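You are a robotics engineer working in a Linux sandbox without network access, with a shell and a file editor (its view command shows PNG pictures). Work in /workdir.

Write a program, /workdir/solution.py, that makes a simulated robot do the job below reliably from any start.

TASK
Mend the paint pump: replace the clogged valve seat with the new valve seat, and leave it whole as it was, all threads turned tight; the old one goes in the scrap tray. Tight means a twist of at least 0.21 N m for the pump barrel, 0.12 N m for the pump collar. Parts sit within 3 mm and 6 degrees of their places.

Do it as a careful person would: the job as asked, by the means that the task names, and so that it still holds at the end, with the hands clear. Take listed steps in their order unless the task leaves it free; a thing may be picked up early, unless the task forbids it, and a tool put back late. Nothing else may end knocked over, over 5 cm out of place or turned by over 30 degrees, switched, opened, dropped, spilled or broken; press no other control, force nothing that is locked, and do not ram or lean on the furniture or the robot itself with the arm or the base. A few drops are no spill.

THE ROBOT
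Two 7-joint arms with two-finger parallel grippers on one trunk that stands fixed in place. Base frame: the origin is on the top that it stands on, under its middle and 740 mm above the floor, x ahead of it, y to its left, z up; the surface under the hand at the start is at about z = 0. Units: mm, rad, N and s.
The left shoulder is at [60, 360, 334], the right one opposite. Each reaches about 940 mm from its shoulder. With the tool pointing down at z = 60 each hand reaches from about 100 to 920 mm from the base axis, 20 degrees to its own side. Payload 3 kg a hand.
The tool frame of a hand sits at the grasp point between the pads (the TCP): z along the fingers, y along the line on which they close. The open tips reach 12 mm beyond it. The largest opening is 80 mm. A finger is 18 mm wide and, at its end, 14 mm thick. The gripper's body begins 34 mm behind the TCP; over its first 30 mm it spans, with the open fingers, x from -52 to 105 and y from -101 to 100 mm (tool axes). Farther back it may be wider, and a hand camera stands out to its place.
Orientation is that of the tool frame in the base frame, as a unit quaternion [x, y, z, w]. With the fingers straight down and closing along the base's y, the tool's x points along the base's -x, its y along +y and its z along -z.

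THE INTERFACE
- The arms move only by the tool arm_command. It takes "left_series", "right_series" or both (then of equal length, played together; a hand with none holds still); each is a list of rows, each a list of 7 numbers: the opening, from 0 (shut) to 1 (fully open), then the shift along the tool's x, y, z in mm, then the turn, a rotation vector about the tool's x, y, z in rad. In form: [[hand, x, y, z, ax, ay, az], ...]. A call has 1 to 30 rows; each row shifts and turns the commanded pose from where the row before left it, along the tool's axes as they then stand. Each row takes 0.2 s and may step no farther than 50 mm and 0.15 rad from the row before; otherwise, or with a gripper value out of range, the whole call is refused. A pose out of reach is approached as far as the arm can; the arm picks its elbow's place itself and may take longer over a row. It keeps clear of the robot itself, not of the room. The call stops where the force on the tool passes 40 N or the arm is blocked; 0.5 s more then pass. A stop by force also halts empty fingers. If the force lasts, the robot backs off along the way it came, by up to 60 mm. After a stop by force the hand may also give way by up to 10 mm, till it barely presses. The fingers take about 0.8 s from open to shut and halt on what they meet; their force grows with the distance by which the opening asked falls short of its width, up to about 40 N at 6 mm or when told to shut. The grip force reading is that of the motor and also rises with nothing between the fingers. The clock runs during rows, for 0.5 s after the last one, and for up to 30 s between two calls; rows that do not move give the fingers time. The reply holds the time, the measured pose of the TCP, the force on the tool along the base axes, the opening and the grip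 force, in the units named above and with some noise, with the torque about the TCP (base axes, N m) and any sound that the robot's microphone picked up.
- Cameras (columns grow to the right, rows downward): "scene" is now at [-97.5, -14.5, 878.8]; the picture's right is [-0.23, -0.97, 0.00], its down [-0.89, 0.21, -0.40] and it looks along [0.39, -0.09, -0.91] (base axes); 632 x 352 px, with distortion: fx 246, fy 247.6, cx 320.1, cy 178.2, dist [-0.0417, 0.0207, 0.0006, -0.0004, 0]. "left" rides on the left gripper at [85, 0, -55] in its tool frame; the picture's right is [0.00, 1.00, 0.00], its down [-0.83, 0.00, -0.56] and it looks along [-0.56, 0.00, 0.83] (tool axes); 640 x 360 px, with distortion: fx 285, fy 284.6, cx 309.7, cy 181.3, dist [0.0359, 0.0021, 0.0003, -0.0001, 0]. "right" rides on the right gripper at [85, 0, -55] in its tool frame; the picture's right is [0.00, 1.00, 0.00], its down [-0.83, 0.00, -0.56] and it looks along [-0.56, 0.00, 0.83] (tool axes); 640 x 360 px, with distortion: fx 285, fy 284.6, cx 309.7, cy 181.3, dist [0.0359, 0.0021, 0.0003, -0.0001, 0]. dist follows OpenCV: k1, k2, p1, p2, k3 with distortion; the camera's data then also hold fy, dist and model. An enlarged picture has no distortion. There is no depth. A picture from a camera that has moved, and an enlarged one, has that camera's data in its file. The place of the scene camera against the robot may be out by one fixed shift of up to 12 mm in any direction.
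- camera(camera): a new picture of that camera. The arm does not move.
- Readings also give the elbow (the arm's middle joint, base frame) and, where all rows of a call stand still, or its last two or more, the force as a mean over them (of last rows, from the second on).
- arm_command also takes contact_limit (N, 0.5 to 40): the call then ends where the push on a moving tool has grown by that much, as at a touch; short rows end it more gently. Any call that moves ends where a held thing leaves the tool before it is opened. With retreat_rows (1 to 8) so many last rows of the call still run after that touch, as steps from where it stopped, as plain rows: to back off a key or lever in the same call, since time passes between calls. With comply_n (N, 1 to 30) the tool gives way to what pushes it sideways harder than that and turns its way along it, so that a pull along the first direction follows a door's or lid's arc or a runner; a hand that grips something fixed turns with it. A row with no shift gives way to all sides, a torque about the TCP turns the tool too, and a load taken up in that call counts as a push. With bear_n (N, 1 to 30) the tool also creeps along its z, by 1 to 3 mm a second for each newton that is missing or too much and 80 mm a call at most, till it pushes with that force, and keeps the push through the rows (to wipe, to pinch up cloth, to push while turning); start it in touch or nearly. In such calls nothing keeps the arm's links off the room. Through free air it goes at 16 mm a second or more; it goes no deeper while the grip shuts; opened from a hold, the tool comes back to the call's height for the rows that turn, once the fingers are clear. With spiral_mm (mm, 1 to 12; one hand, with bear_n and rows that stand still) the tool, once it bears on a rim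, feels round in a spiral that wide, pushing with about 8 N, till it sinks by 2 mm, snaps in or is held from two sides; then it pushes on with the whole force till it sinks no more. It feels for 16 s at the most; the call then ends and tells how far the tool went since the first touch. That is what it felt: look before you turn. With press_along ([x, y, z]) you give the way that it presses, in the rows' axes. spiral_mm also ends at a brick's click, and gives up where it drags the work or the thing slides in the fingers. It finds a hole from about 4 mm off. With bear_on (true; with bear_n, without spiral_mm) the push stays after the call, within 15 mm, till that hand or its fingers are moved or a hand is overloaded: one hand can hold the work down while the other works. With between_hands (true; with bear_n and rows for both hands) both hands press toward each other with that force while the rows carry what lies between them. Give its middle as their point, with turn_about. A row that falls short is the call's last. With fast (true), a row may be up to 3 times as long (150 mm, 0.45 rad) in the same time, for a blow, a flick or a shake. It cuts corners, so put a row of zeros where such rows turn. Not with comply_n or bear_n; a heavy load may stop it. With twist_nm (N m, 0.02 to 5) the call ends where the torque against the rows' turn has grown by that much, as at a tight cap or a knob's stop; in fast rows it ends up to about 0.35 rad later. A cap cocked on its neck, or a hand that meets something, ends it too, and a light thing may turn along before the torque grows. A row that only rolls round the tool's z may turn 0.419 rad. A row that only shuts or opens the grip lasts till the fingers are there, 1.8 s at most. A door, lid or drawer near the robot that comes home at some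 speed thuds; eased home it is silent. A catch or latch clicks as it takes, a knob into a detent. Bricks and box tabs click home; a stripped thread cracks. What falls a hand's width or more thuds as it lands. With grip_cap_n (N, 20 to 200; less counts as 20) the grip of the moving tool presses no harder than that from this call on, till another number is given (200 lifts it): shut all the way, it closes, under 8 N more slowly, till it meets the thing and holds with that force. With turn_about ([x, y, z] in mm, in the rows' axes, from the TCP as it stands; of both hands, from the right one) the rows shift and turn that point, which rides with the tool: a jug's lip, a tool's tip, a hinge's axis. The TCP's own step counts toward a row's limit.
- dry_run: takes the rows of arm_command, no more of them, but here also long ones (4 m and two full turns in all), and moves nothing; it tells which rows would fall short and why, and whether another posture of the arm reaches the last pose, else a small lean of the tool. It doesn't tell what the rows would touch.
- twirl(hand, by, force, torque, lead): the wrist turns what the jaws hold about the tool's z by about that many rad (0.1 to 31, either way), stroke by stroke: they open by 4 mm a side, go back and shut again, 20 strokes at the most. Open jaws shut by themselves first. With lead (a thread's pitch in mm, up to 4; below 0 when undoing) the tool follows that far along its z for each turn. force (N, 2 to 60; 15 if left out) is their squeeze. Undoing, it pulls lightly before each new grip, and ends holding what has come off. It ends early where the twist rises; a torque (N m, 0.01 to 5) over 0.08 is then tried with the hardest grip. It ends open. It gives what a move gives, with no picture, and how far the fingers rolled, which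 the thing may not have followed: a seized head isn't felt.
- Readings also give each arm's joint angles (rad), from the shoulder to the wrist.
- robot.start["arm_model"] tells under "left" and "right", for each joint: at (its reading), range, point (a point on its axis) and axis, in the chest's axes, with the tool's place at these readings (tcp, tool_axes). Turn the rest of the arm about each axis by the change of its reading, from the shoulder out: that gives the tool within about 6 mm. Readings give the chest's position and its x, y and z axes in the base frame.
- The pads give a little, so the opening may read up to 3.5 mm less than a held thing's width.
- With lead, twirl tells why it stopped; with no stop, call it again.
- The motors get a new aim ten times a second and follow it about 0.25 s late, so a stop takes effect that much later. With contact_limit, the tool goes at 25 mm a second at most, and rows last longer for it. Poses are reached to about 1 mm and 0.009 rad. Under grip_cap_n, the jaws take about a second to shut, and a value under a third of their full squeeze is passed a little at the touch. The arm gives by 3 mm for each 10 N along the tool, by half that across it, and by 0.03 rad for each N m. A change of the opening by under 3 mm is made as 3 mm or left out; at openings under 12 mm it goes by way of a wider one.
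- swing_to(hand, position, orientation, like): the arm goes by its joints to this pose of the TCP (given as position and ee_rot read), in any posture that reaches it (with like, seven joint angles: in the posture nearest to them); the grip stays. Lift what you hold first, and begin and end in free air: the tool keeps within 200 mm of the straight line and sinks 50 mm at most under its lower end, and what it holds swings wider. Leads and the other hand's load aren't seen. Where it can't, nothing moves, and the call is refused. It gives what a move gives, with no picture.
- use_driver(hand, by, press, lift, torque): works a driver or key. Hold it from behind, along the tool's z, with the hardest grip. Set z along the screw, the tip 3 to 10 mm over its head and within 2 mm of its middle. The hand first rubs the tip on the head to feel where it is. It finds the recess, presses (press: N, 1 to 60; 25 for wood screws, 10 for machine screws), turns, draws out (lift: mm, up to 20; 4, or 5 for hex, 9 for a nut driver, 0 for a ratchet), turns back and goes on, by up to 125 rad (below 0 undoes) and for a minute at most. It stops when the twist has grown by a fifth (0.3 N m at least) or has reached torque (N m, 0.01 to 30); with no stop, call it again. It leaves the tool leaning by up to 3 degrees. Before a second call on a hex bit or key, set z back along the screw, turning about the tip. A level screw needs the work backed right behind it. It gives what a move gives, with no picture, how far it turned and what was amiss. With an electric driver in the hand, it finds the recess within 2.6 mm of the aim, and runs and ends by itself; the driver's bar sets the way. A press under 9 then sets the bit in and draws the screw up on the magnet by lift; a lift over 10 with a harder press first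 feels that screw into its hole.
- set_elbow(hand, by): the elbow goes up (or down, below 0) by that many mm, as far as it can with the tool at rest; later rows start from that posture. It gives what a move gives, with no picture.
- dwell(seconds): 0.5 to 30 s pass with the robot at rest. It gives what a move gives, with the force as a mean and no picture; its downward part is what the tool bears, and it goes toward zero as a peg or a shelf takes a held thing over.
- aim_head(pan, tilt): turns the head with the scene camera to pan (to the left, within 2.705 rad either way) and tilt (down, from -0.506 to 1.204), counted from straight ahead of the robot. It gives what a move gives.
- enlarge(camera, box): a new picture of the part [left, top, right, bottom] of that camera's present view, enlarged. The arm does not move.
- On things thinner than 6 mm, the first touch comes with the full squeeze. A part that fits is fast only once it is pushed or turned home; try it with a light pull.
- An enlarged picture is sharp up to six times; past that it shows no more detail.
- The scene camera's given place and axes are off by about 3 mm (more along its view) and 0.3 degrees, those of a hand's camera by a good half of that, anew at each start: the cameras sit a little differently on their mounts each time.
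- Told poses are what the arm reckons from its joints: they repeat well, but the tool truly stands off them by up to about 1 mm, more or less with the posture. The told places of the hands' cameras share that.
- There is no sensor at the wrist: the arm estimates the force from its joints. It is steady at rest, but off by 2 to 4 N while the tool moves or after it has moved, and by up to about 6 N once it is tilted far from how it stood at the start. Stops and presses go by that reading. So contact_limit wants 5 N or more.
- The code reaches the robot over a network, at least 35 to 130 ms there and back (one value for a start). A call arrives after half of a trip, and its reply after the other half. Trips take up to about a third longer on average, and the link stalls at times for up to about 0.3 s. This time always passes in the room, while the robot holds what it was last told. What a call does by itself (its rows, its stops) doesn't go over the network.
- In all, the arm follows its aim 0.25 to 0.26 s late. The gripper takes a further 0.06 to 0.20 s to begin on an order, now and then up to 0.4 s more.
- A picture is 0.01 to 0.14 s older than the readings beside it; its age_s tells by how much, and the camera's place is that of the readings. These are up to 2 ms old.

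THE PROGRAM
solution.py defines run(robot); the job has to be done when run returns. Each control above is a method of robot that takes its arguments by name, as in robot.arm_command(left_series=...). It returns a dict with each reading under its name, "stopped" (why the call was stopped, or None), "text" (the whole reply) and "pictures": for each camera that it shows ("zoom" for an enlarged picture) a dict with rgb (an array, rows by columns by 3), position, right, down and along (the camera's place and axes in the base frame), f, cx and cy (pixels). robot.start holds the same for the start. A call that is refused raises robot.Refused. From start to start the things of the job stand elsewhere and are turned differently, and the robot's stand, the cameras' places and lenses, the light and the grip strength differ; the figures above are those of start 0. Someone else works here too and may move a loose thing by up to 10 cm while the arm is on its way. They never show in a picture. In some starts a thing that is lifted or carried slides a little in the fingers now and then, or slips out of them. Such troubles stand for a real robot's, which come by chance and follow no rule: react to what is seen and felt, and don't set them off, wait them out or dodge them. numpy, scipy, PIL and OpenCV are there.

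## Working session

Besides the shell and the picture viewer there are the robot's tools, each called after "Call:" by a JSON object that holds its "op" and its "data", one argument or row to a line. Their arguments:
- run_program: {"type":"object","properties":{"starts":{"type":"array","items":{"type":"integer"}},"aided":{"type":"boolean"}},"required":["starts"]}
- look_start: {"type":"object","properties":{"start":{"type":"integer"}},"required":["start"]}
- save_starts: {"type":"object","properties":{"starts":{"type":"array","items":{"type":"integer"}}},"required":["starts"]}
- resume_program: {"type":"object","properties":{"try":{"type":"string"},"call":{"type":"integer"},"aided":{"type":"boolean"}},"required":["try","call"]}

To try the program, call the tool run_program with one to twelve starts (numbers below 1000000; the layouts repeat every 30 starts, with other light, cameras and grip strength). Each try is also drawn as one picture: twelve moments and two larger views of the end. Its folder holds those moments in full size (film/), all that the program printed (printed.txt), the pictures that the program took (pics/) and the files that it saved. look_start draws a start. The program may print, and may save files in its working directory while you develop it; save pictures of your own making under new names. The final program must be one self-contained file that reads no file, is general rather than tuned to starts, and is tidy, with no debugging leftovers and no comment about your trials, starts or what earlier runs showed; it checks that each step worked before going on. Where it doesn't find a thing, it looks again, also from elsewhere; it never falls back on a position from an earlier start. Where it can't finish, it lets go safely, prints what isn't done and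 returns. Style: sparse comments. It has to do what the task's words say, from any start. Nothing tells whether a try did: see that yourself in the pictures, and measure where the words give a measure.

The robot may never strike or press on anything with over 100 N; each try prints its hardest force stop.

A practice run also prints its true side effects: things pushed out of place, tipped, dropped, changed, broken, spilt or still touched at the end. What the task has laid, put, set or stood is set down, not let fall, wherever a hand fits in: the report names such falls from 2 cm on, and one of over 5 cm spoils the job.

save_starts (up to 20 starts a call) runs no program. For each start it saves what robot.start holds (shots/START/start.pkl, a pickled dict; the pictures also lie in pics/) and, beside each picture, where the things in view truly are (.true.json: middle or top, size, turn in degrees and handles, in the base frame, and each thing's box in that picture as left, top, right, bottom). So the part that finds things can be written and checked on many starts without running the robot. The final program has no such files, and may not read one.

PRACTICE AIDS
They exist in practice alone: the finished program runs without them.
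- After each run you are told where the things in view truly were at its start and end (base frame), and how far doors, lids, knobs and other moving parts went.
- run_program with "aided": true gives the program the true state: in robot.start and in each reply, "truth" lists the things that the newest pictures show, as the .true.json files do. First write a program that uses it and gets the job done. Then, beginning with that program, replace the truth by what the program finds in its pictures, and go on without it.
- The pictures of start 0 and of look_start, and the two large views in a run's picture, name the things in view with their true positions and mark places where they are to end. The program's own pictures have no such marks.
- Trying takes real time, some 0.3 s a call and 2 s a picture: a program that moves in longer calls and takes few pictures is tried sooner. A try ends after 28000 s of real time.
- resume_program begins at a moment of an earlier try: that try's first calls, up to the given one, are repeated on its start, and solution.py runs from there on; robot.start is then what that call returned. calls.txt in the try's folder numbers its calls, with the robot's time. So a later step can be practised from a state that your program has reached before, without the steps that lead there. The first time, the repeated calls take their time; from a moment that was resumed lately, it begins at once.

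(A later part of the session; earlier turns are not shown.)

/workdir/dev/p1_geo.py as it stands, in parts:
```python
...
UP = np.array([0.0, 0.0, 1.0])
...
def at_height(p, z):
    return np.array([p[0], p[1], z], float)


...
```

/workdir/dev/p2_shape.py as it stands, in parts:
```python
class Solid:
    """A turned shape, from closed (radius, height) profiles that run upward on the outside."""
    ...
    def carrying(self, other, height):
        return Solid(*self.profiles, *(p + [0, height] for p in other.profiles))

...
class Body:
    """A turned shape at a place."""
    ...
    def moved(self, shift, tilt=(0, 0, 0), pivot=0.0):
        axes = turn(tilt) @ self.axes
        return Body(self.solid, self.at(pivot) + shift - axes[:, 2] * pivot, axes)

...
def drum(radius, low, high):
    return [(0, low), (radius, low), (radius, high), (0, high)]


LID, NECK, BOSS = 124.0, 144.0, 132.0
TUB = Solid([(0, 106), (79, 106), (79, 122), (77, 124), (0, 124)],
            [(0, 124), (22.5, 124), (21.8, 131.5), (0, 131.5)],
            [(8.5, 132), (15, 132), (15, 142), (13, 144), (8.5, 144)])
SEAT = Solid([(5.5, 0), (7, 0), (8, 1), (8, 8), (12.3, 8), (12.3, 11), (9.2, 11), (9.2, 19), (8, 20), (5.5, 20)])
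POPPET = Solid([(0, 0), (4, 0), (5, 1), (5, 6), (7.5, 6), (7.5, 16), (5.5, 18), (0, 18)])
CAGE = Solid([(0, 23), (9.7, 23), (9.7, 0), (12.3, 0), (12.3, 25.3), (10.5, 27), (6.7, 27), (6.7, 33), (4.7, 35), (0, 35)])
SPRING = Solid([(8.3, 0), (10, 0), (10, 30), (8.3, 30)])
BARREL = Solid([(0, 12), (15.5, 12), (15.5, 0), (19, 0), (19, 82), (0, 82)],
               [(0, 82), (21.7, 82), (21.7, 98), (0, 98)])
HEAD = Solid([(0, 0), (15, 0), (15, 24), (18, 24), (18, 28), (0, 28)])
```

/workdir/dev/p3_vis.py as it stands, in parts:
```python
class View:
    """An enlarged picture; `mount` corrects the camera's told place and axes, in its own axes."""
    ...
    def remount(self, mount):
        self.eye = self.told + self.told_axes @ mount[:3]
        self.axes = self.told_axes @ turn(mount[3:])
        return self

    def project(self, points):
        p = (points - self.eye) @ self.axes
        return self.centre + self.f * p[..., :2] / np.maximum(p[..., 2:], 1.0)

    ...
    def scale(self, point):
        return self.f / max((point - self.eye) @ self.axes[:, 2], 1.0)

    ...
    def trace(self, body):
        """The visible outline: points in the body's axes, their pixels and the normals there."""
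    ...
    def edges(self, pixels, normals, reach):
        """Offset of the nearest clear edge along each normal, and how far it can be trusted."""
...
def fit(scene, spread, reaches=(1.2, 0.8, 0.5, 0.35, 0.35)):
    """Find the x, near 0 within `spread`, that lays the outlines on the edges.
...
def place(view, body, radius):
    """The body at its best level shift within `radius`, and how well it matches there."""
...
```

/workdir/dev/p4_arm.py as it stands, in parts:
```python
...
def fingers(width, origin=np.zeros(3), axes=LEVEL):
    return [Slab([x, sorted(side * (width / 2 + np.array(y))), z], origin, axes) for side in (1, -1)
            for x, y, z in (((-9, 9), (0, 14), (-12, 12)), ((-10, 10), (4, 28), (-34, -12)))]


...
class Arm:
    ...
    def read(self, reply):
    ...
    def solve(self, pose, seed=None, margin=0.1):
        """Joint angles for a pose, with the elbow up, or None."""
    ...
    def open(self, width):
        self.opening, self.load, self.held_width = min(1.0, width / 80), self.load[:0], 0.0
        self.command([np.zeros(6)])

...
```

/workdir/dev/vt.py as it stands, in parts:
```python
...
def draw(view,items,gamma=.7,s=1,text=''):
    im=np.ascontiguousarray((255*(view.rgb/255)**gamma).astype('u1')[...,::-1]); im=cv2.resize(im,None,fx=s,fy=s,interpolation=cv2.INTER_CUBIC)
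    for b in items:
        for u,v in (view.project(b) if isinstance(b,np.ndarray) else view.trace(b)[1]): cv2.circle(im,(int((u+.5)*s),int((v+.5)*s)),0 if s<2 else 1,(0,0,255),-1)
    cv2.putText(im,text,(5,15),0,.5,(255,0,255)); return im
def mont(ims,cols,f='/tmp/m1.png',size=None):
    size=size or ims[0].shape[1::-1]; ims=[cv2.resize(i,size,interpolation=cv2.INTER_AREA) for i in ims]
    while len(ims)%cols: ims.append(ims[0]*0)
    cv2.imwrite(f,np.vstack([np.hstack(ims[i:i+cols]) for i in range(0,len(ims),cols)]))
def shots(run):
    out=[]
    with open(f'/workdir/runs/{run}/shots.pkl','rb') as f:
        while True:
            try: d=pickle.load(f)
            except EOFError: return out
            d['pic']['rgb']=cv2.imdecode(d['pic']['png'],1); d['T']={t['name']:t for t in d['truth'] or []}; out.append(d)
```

View /tmp/m1.png

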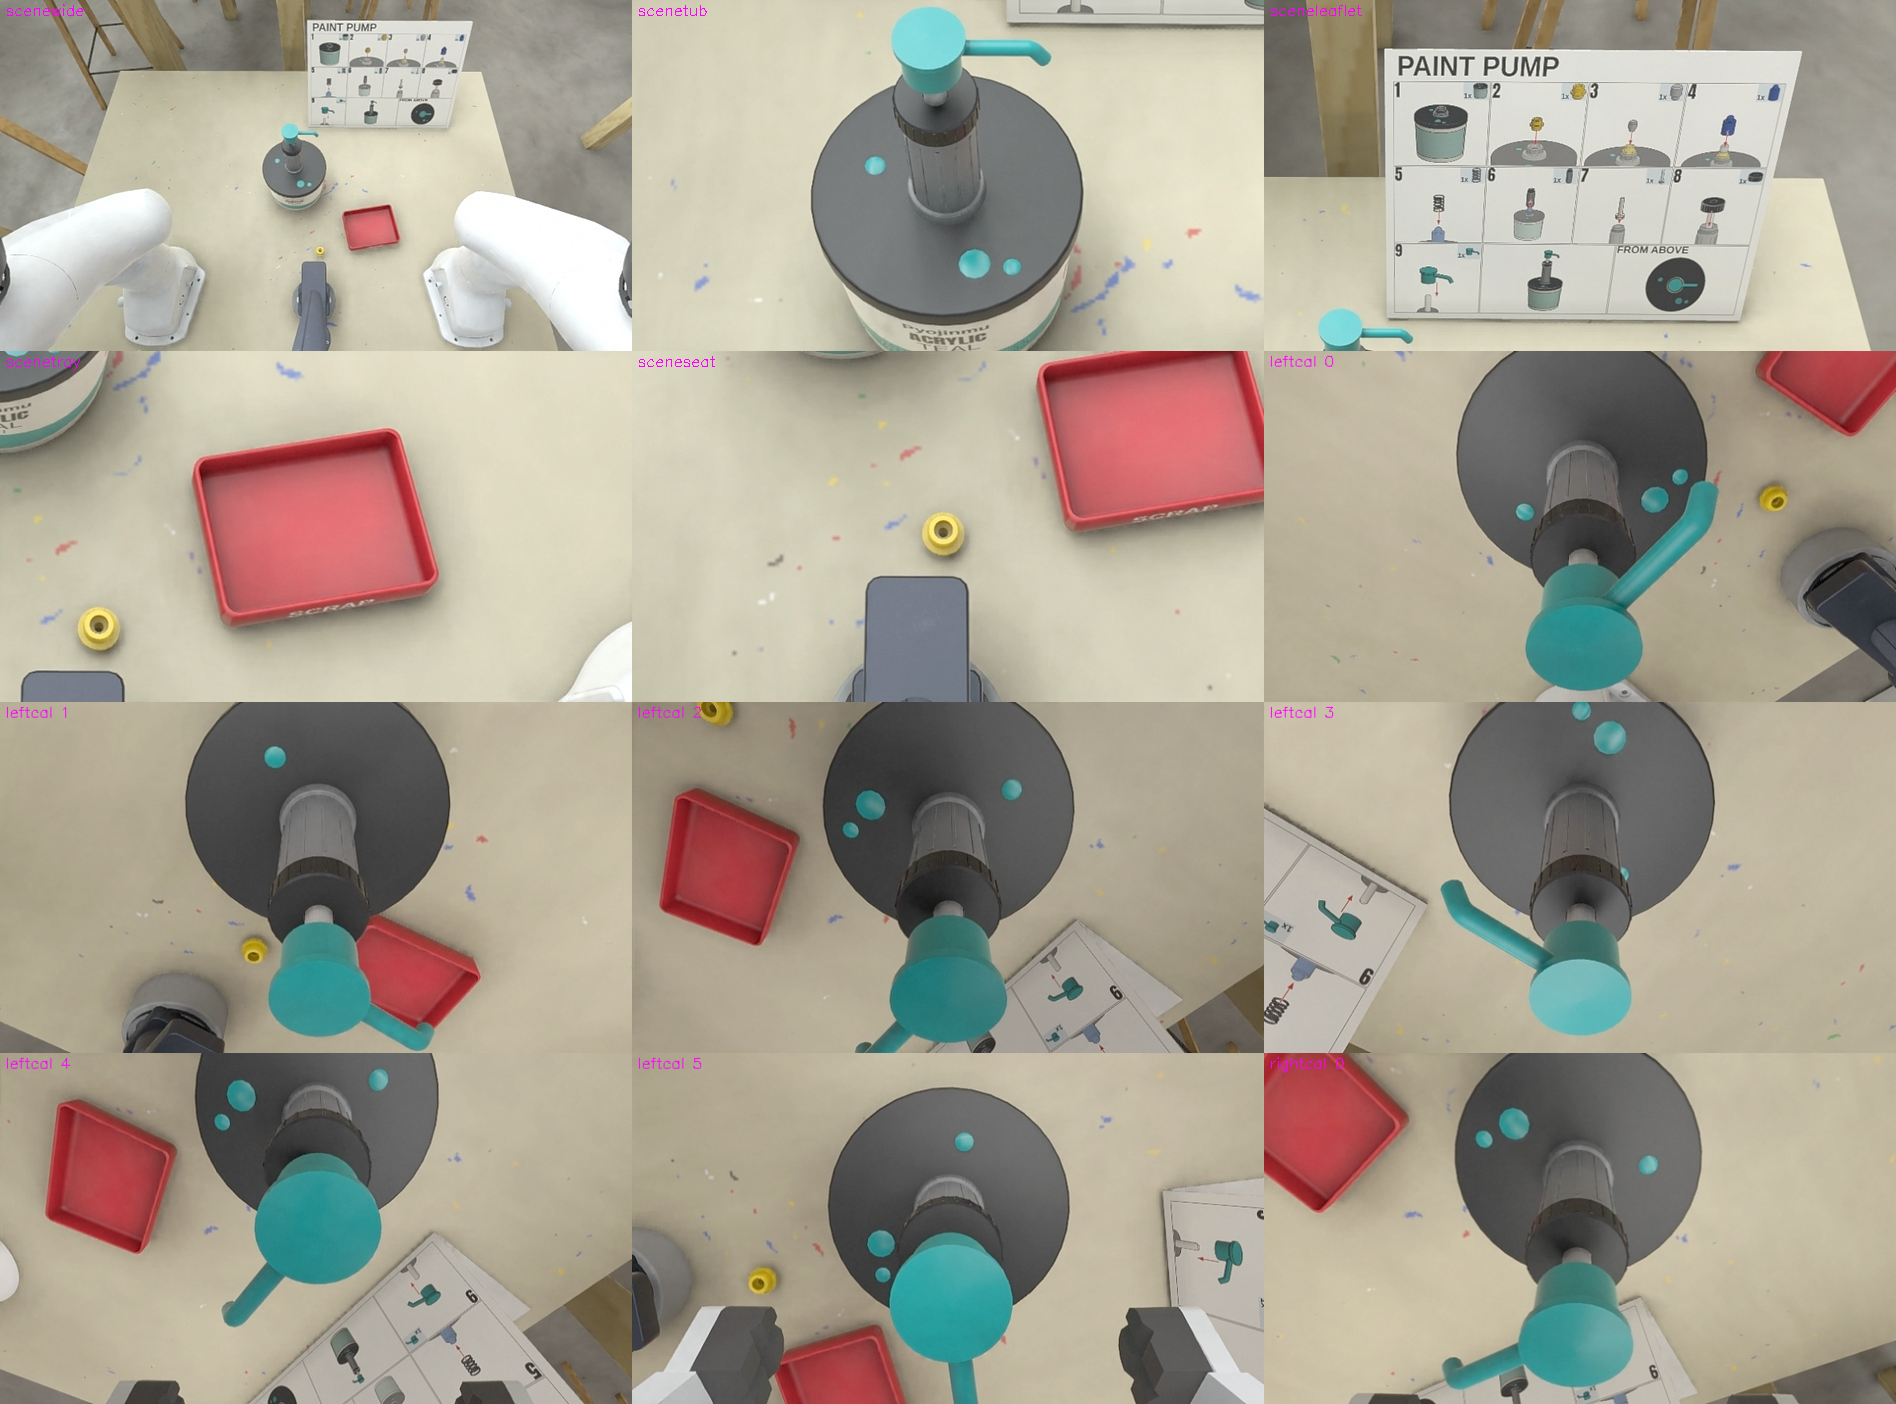

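```bash
cd /workdir && cat >> dev/vt.py <<'E'
def audit(pairs,reach=0.8,name=''):
    """per rim / flank residuals (mm): dr, dz"""
    D={}
    for view,b in pairs:
        local,px,n=view.trace(b)
        if not len(local): continue
        r=np.hypot(local[:,0],local[:,1]); rims={tuple(v) for v in np.vstack(b.solid.profiles).round(3)}
        sc=np.array([view.scale(p) for p in local@b.axes.T+b.foot]); off,w=view.edges(px,n,np.clip(reach*np.median(sc),2,14))
        J=[((view.project((local+d*.01)@b.axes.T+b.foot)-px)*n).sum(1)*100 for d in (local*[1,1,0]/r[:,None],UP)]
        for i in range(len(local)):
            k=(round(r[i],3),round(local[i,2],3))
            if k not in rims: k=('flank',int(np.searchsorted(np.unique(np.vstack(b.solid.profiles)[:,1]),local[i,2])),round(r[i]))
            D.setdefault(k,[]).append((J[0][i]/sc[i],J[1][i]/sc[i],off[i]/sc[i],w[i]))
    print(name)
    for k in sorted(D,key=lambda k:(k[0]=='flank',k[1])):
        a=np.array(D[k]); x=np.zeros(2)
        if len(a)<15: continue
        for it in range(20):
            w=a[:,3]/(1+((a[:,2]-a[:,:2]@x)/(.5 if it<8 else .15))**2)**2; x=np.linalg.solve(a[:,:2].T*w@a[:,:2]+.3*np.eye(2),a[:,:2].T*w@a[:,2])
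        e=a[:,2]-a[:,:2]@x; print('  ',*k,f'n={len(a)} trust={a[:,3].mean():.2f} dr={x[0]:.2f} dz={x[1]:.2f} inl={(a[:,3]*(abs(e)<.2)).sum()/a[:,3].sum():.2f}')
E
cat > /tmp/t1.py <<'E'
exec(open('/workdir/dev/vt.py').read())
S=shots('020_start1'); P=TUB.carrying(BARREL,132).carrying(HEAD,256); pairs=[]; ims=[]
for cam in ('left','right'):
    V=[View(d['pic']) for d in S if d['cam']==cam]; b=Body(P,[300,50,0]); sp=[2,2,2,.004,.004,.004,3,3]; t=time.time()
    sc=lambda x:[(v.remount(x[:6]),b.moved([*x[6:],0])) for v in V]
    x=fit(sc,sp,(4,3,2,1.2,.8,.5,.5)); print(cam,x[:3],x[3:6]*1000,x[6:],time.time()-t); pairs+=sc(x)
    print([(lambda r:(r[0].foot[:2],round(r[1],2)))(place(v,b,6)) for v in V])
audit(pairs)
mont([draw(v,[b],s=2)[:,300:980] for v,b in pairs[:6]],3)
E
python3 /tmp/t1.py
```

```text
left [-0.71 -1.66 -0.7 ] [-1.06  2.15 -1.42] [ 0.8  -0.16] 0.3243904113769531
[(array([300.64,  50.13]), np.float64(0.74)), (array([301.  ,  49.99]), np.float64(0.84)), (array([300.85,  49.75]), np.float64(0.79)), (array([300.69,  49.75]), np.float64(0.79)), (array([300.79,  49.9 ]), np.float64(0.75)), (array([300.76,  49.77]), np.float64(0.78))]
right [ 0.58  0.25 -3.45] [ 1.91  4.36 -3.57] [-0.2  -0.35] 0.27168846130371094
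[(array([299.81,  49.67]), np.float64(0.77)), (array([299.82,  49.51]), np.float64(0.76)), (array([299.97,  49.78]), np.float64(0.78)), (array([299.8 ,  49.58]), np.float64(0.83)), (array([299.71,  49.6 ]), np.float64(0.72)), (array([299.57,  50.04]), np.float64(0.71))]

   79.0 106.0 n=65 trust=0.99 dr=-0.57 dz=0.07 inl=0.42
   79.0 122.0 n=1435 trust=0.97 dr=-0.23 dz=0.80 inl=0.66
   22.5 124.0 n=716 trust=0.80 dr=0.22 dz=0.02 inl=0.39
   77.0 124.0 n=1437 trust=0.88 dr=0.26 dz=1.65 inl=0.24
   21.8 131.5 n=747 trust=0.90 dr=0.08 dz=0.55 inl=0.49
   19.0 132.0 n=517 trust=0.83 dr=0.30 dz=-0.07 inl=0.66
   21.7 214.0 n=559 trust=0.92 dr=0.05 dz=0.06 inl=0.59
   21.7 230.0 n=881 trust=0.73 dr=0.24 dz=-0.39 inl=0.52
   15.0 256.0 n=403 trust=0.90 dr=-0.03 dz=-0.06 inl=0.76
   18.0 280.0 n=497 trust=0.66 dr=-0.06 dz=-0.10 inl=0.72
   18.0 284.0 n=1080 trust=0.90 dr=-0.00 dz=-0.06 inl=0.70
   flank 1 79 n=128 trust=0.99 dr=-0.14 dz=-0.00 inl=0.88
   flank 3 22 n=130 trust=0.92 dr=0.27 dz=0.03 inl=0.52
   flank 5 19 n=48 trust=0.66 dr=0.58 dz=-0.00 inl=0.33
   flank 6 19 n=24 trust=0.71 dr=0.46 dz=0.00 inl=0.33
   flank 7 19 n=560 trust=0.80 dr=0.57 dz=0.00 inl=0.22
   flank 8 22 n=384 trust=0.75 dr=0.38 dz=-0.00 inl=0.28
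   flank 10 15 n=208 trust=0.88 dr=-0.14 dz=0.00 inl=0.60
   flank 11 18 n=96 trust=0.97 dr=-0.02 dz=0.00 inl=0.87
```

View /tmp/m1.png

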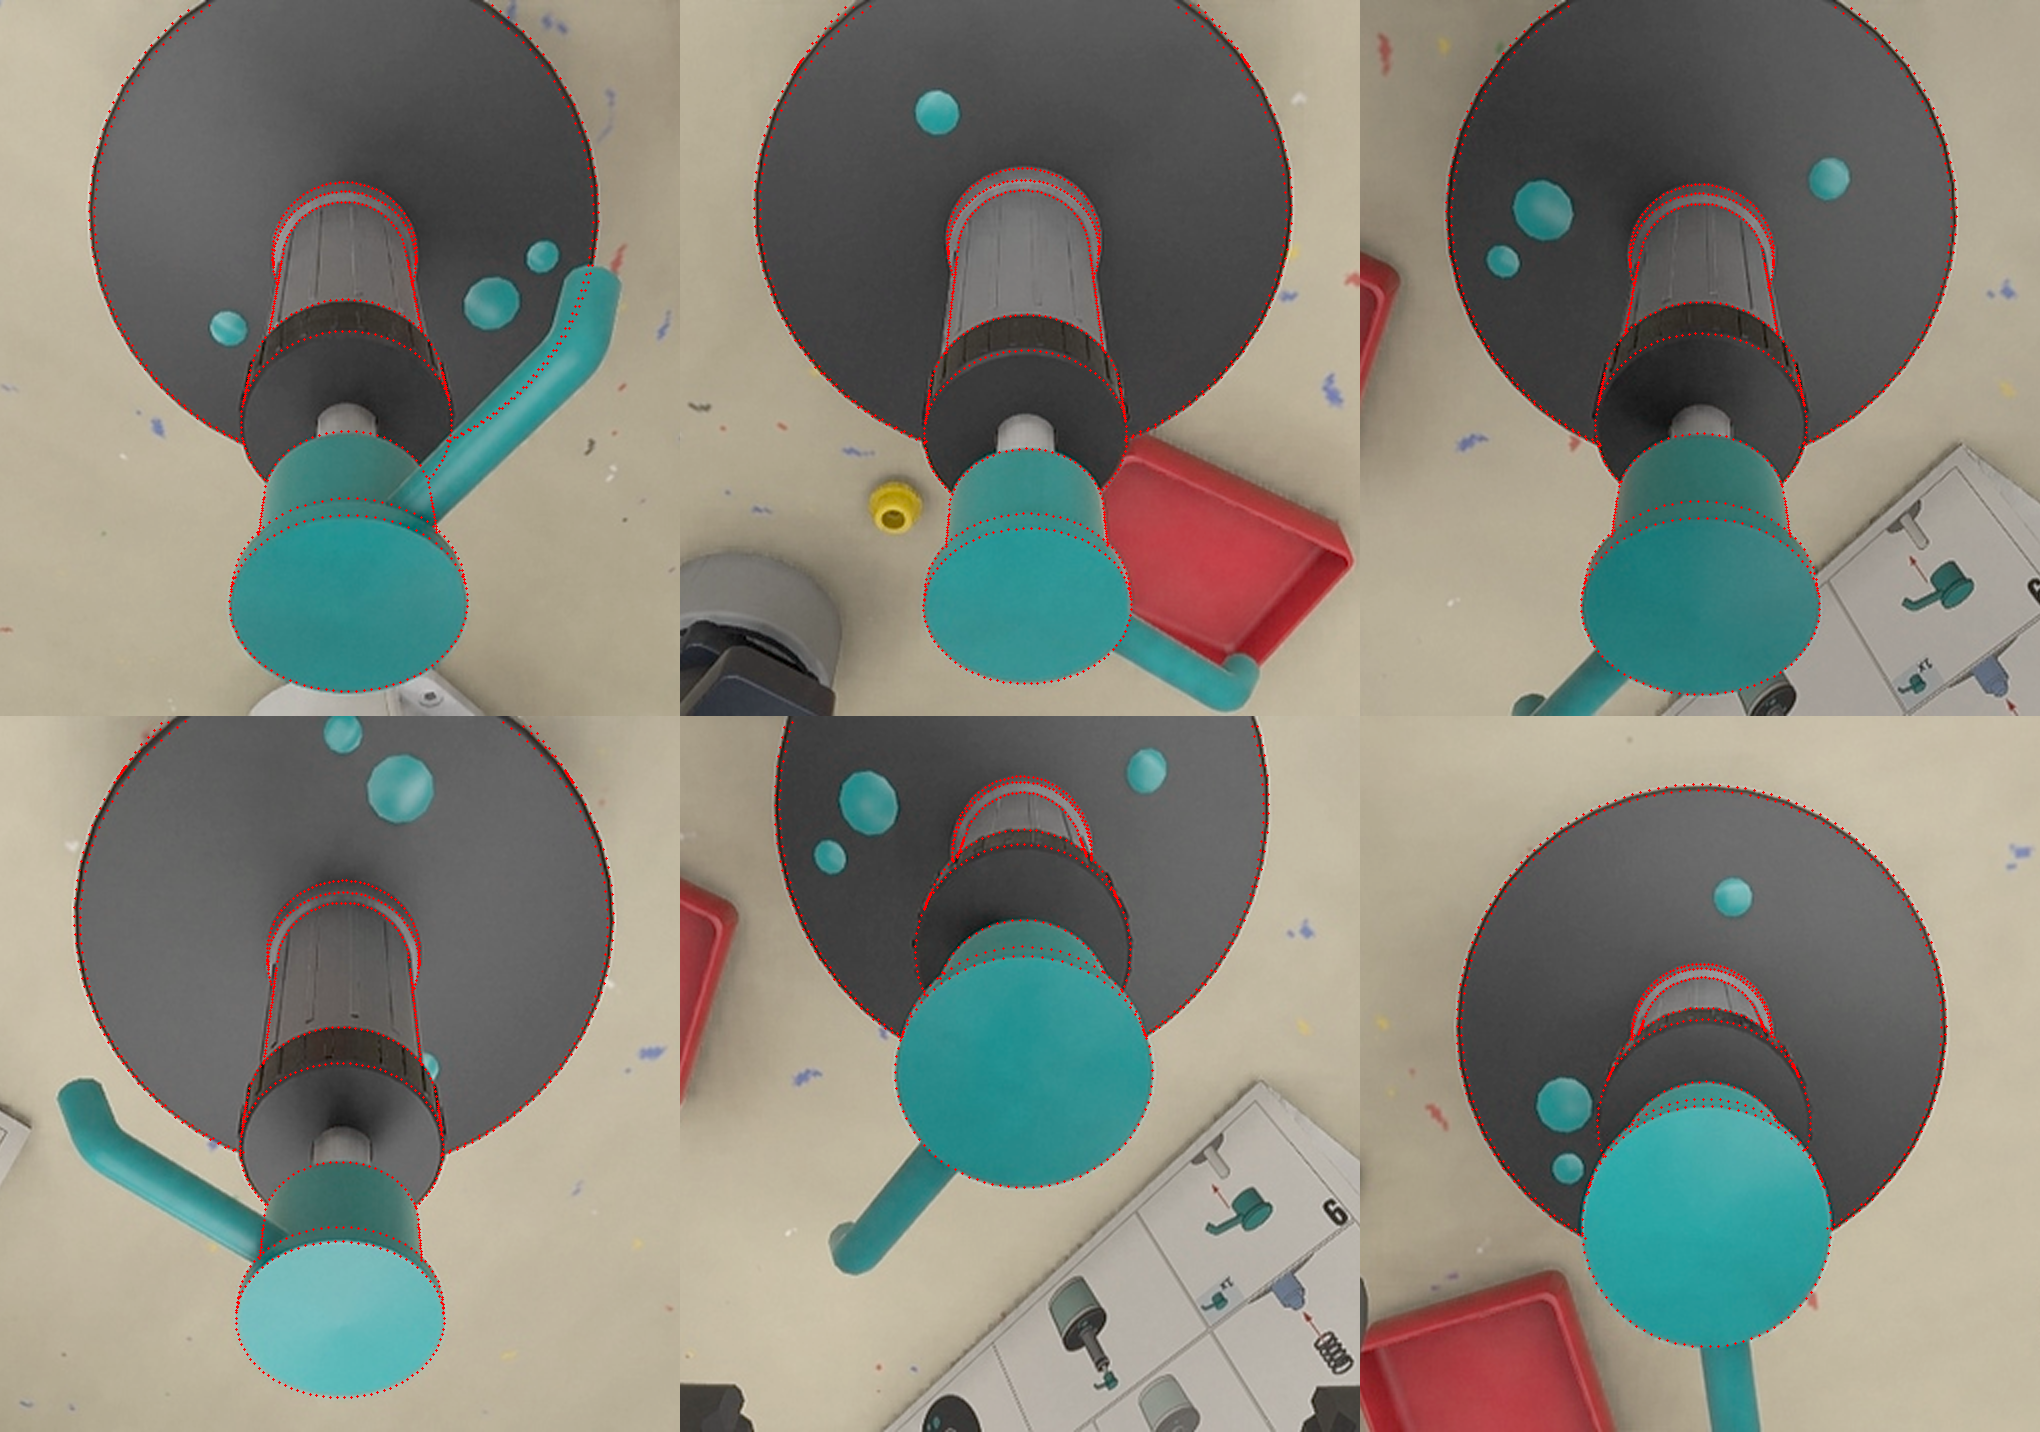

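```bash
cd /workdir && python3 - <<'E'
s=open('dev/p2_shape.py').read()
old=s[s.index("LID, NECK"):]
s=s.replace(old,'''LID, NECK, BOSS = 124.0, 144.0, 132.0
TUB = Solid([(0, 106), (78.8, 106), (78.8, 123), (0, 124)],
            [(0, 124), (22.7, 124), (21.9, 132), (0, 132)],
            [(8.5, 132), (15, 132), (15, 142), (13, 144), (8.5, 144)])
SEAT = Solid([(5.5, 0), (7, 0), (8, 1), (8, 8), (12.3, 8), (12.3, 11), (9.2, 11), (9.2, 19), (8, 20), (5.5, 20)])
POPPET = Solid([(0, 0), (4, 0), (5, 1), (5, 6), (7.5, 6), (7.5, 16), (5.5, 18), (0, 18)])
CAGE = Solid([(0, 23), (9.7, 23), (9.7, 0), (12.3, 0), (12.3, 25.3), (10.5, 27), (6.7, 27), (6.7, 33), (4.7, 35), (0, 35)])
SPRING = Solid([(8.3, 0), (10, 0), (10, 30), (8.3, 30)])
BARREL = Solid([(0, 12), (15.5, 12), (15.5, 0), (19.4, 0), (19.4, 82), (0, 82)], drum(21.9, 82, 98))
HEAD = Solid([(0, 0), (15, 0), (15, 24), (18, 24), (18, 28), (0, 28)])


''')
open('dev/p2_shape.py','w').write(s)
E
cat > /tmp/t2.py <<'E'
exec(open('/workdir/dev/vt.py').read())
G={}; ims=[]
for st in (9,11,15,35,38,60):
    S={s['tag']:s for s in pickle.load(open(f'runs/018_start{st}/shots.pkl','rb'))}; V={}
    for k,s in S.items(): V[k]=View(s['pic']); V[k].blockers=fingers(s['w']-2,s['p'],s['R'])
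    ax=at_height(S['stack head']['P'],0); T1=TUB.carrying(SEAT,136); T2=T1.carrying(POPPET,150); T3=T2.carrying(CAGE,147)
    items=[('stack head',TUB.carrying(BARREL,132).carrying(HEAD,256)),('stack collar',TUB.carrying(BARREL,132))]
    sc=lambda x:[(V[k].remount(x[:6]),Body(so,ax+[*x[6:],0])) for k,so in items]
    x=fit(sc,[2,2,2,.003,.003,.003,1,1],(4,3,2,1.2,.8,.5,.5)); print(st,x[:3],x[3:6]*1000,x[6:])
    for v in V.values(): v.remount(x[:6])
    for k,so,z,g in [('loose new',SEAT,0,'seat'),('gripped new',SEAT,0,'seat'),('loose poppet',POPPET,124,'poppet'),('gripped poppet',POPPET,124,'poppet'),('loose cage',CAGE,124,'cage'),('gripped cage',CAGE,124,'cage'),('loose spring',SPRING,124,'spring'),('gripped spring',SPRING,124,'spring'),('stack old',T1,0,'t1'),('after new',T1,0,'t1'),('after poppet',T2,0,'t2'),('after cage',T3,0,'t3')]:
        b,q=place(V[k],Body(so,at_height(S[k]['P'],z)),4); G.setdefault(g,[]).append((V[k],b))
        if st==38: print(k,b.foot-at_height(S[k]['P'],z),round(q,2)); ims.append(draw(V[k],[b],s=2)[40:676,390:890])
for g in ('seat','poppet','cage','t1'): audit(G[g],name=g)
mont(ims,4)
E
python3 /tmp/t2.py
```

```text
9 [-1.3   1.73 -1.11] [0.81 3.03 2.27] [-0.36 -0.24]
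11 [-1.15  1.46 -2.28] [ 5.26 -0.93 -0.29] [-0.3  -0.04]
15 [0.   1.2  0.03] [-4.31  0.74  0.5 ] [-0.05 -0.23]
35 [ 1.27 -0.3  -3.25] [-4.5   2.72  1.51] [0.26 0.52]
38 [ 0.11  2.31 -6.09] [ 2.17 -0.05 -0.07] [0.07 0.34]
loose new [ 0.23 -0.44  0.  ] 0.74
gripped new [0.33 0.32 0.  ] 0.62
loose poppet [ 0.02 -0.13  0.  ] 0.6
gripped poppet [0.45 0.55 0.  ] 0.49
loose cage [0.03 0.34 0.  ] 0.55
gripped cage [-0.4  -0.11  0.  ] 0.44
loose spring [-0.3  -0.09  0.  ] 0.67
gripped spring [-0.37 -0.1   0.  ] 0.55
stack old [0.08 0.23 0.  ] 0.6
after new [-0.13 -0.04  0.  ] 0.62
after poppet [-0.28  0.8   0.  ] 0.63
after cage [0.4  0.24 0.  ] 0.67
60 [-0.02  0.86 -3.45] [-5.46  0.05  0.09] [-0.    0.37]
seat
   7.0 0.0 n=55 trust=0.83 dr=0.24 dz=-0.16 inl=0.82
   8.0 1.0 n=149 trust=0.84 dr=0.12 dz=-0.10 inl=0.81
   12.3 8.0 n=320 trust=0.84 dr=0.02 dz=-0.04 inl=0.83
   9.2 11.0 n=236 trust=0.62 dr=-0.02 dz=0.03 inl=0.88
   12.3 11.0 n=357 trust=0.77 dr=0.17 dz=0.27 inl=0.92
   9.2 19.0 n=440 trust=0.62 dr=-0.04 dz=0.42 inl=0.64
   5.5 20.0 n=324 trust=0.95 dr=0.10 dz=0.37 inl=0.96
   8.0 20.0 n=450 trust=0.85 dr=0.40 dz=0.34 inl=0.93
   flank 3 12 n=36 trust=0.89 dr=0.11 dz=0.00 inl=1.00
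   flank 4 9 n=96 trust=0.70 dr=-0.02 dz=-0.00 inl=0.87
poppet
   4.0 0.0 n=42 trust=0.63 dr=0.08 dz=0.07 inl=0.73
   5.0 1.0 n=133 trust=0.69 dr=0.23 dz=0.21 inl=0.82
   7.5 6.0 n=188 trust=0.76 dr=0.03 dz=-0.01 inl=0.75
   7.5 16.0 n=312 trust=0.93 dr=0.32 dz=0.37 inl=0.74
   5.5 18.0 n=324 trust=0.95 dr=0.55 dz=0.42 inl=0.85
   flank 3 8 n=80 trust=0.97 dr=0.07 dz=-0.00 inl=0.55
   flank 3 7 n=40 trust=0.97 dr=0.06 dz=-0.00 inl=0.55
cage
   12.3 0.0 n=372 trust=0.92 dr=0.22 dz=0.28 inl=0.92
   12.3 25.3 n=496 trust=0.86 dr=0.22 dz=0.64 inl=0.81
   6.7 27.0 n=204 trust=0.53 dr=0.20 dz=0.39 inl=0.76
   10.5 27.0 n=482 trust=0.54 dr=0.67 dz=0.49 inl=0.86
   6.7 33.0 n=344 trust=0.49 dr=0.22 dz=0.34 inl=0.38
   4.7 35.0 n=261 trust=0.44 dr=0.66 dz=0.51 inl=0.86
   flank 1 12 n=314 trust=0.93 dr=0.02 dz=0.00 inl=0.50
   flank 4 7 n=144 trust=0.67 dr=0.06 dz=-0.00 inl=0.75
t1
   78.8 123.0 n=1128 trust=0.87 dr=-0.42 dz=1.06 inl=0.62
   22.7 124.0 n=616 trust=0.77 dr=0.20 dz=0.38 inl=0.81
   15.0 132.0 n=436 trust=0.48 dr=0.44 dz=0.29 inl=0.72
   21.9 132.0 n=1022 trust=0.90 dr=0.04 dz=0.06 inl=0.74
   15.0 142.0 n=645 trust=0.74 dr=0.47 dz=0.55 inl=0.69
   12.3 144.0 n=372 trust=0.91 dr=0.06 dz=0.22 inl=0.57
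   13.0 144.0 n=471 trust=0.89 dr=-0.04 dz=-0.76 inl=0.38
   9.2 147.0 n=287 trust=0.53 dr=-0.01 dz=0.23 inl=0.57
   12.3 147.0 n=515 trust=0.74 dr=0.28 dz=0.45 inl=0.54
   9.2 155.0 n=552 trust=0.67 dr=0.23 dz=0.45 inl=0.54
   5.5 156.0 n=324 trust=0.98 dr=0.04 dz=0.42 inl=0.63
   8.0 156.0 n=480 trust=0.72 dr=0.41 dz=0.49 inl=0.62
   flank 3 23 n=46 trust=0.75 dr=-0.56 dz=-0.06 inl=0.53
   flank 3 22 n=74 trust=0.90 dr=0.07 dz=0.01 inl=0.55
   flank 4 15 n=96 trust=0.81 dr=0.45 dz=0.00 inl=0.81
   flank 5 15 n=24 trust=0.74 dr=0.45 dz=-0.00 inl=0.81
   flank 6 15 n=120 trust=0.77 dr=0.47 dz=-0.00 inl=0.85
   flank 8 12 n=72 trust=0.93 dr=0.03 dz=0.00 inl=0.55
   flank 9 9 n=192 trust=0.80 dr=0.06 dz=-0.00 inl=0.66
```

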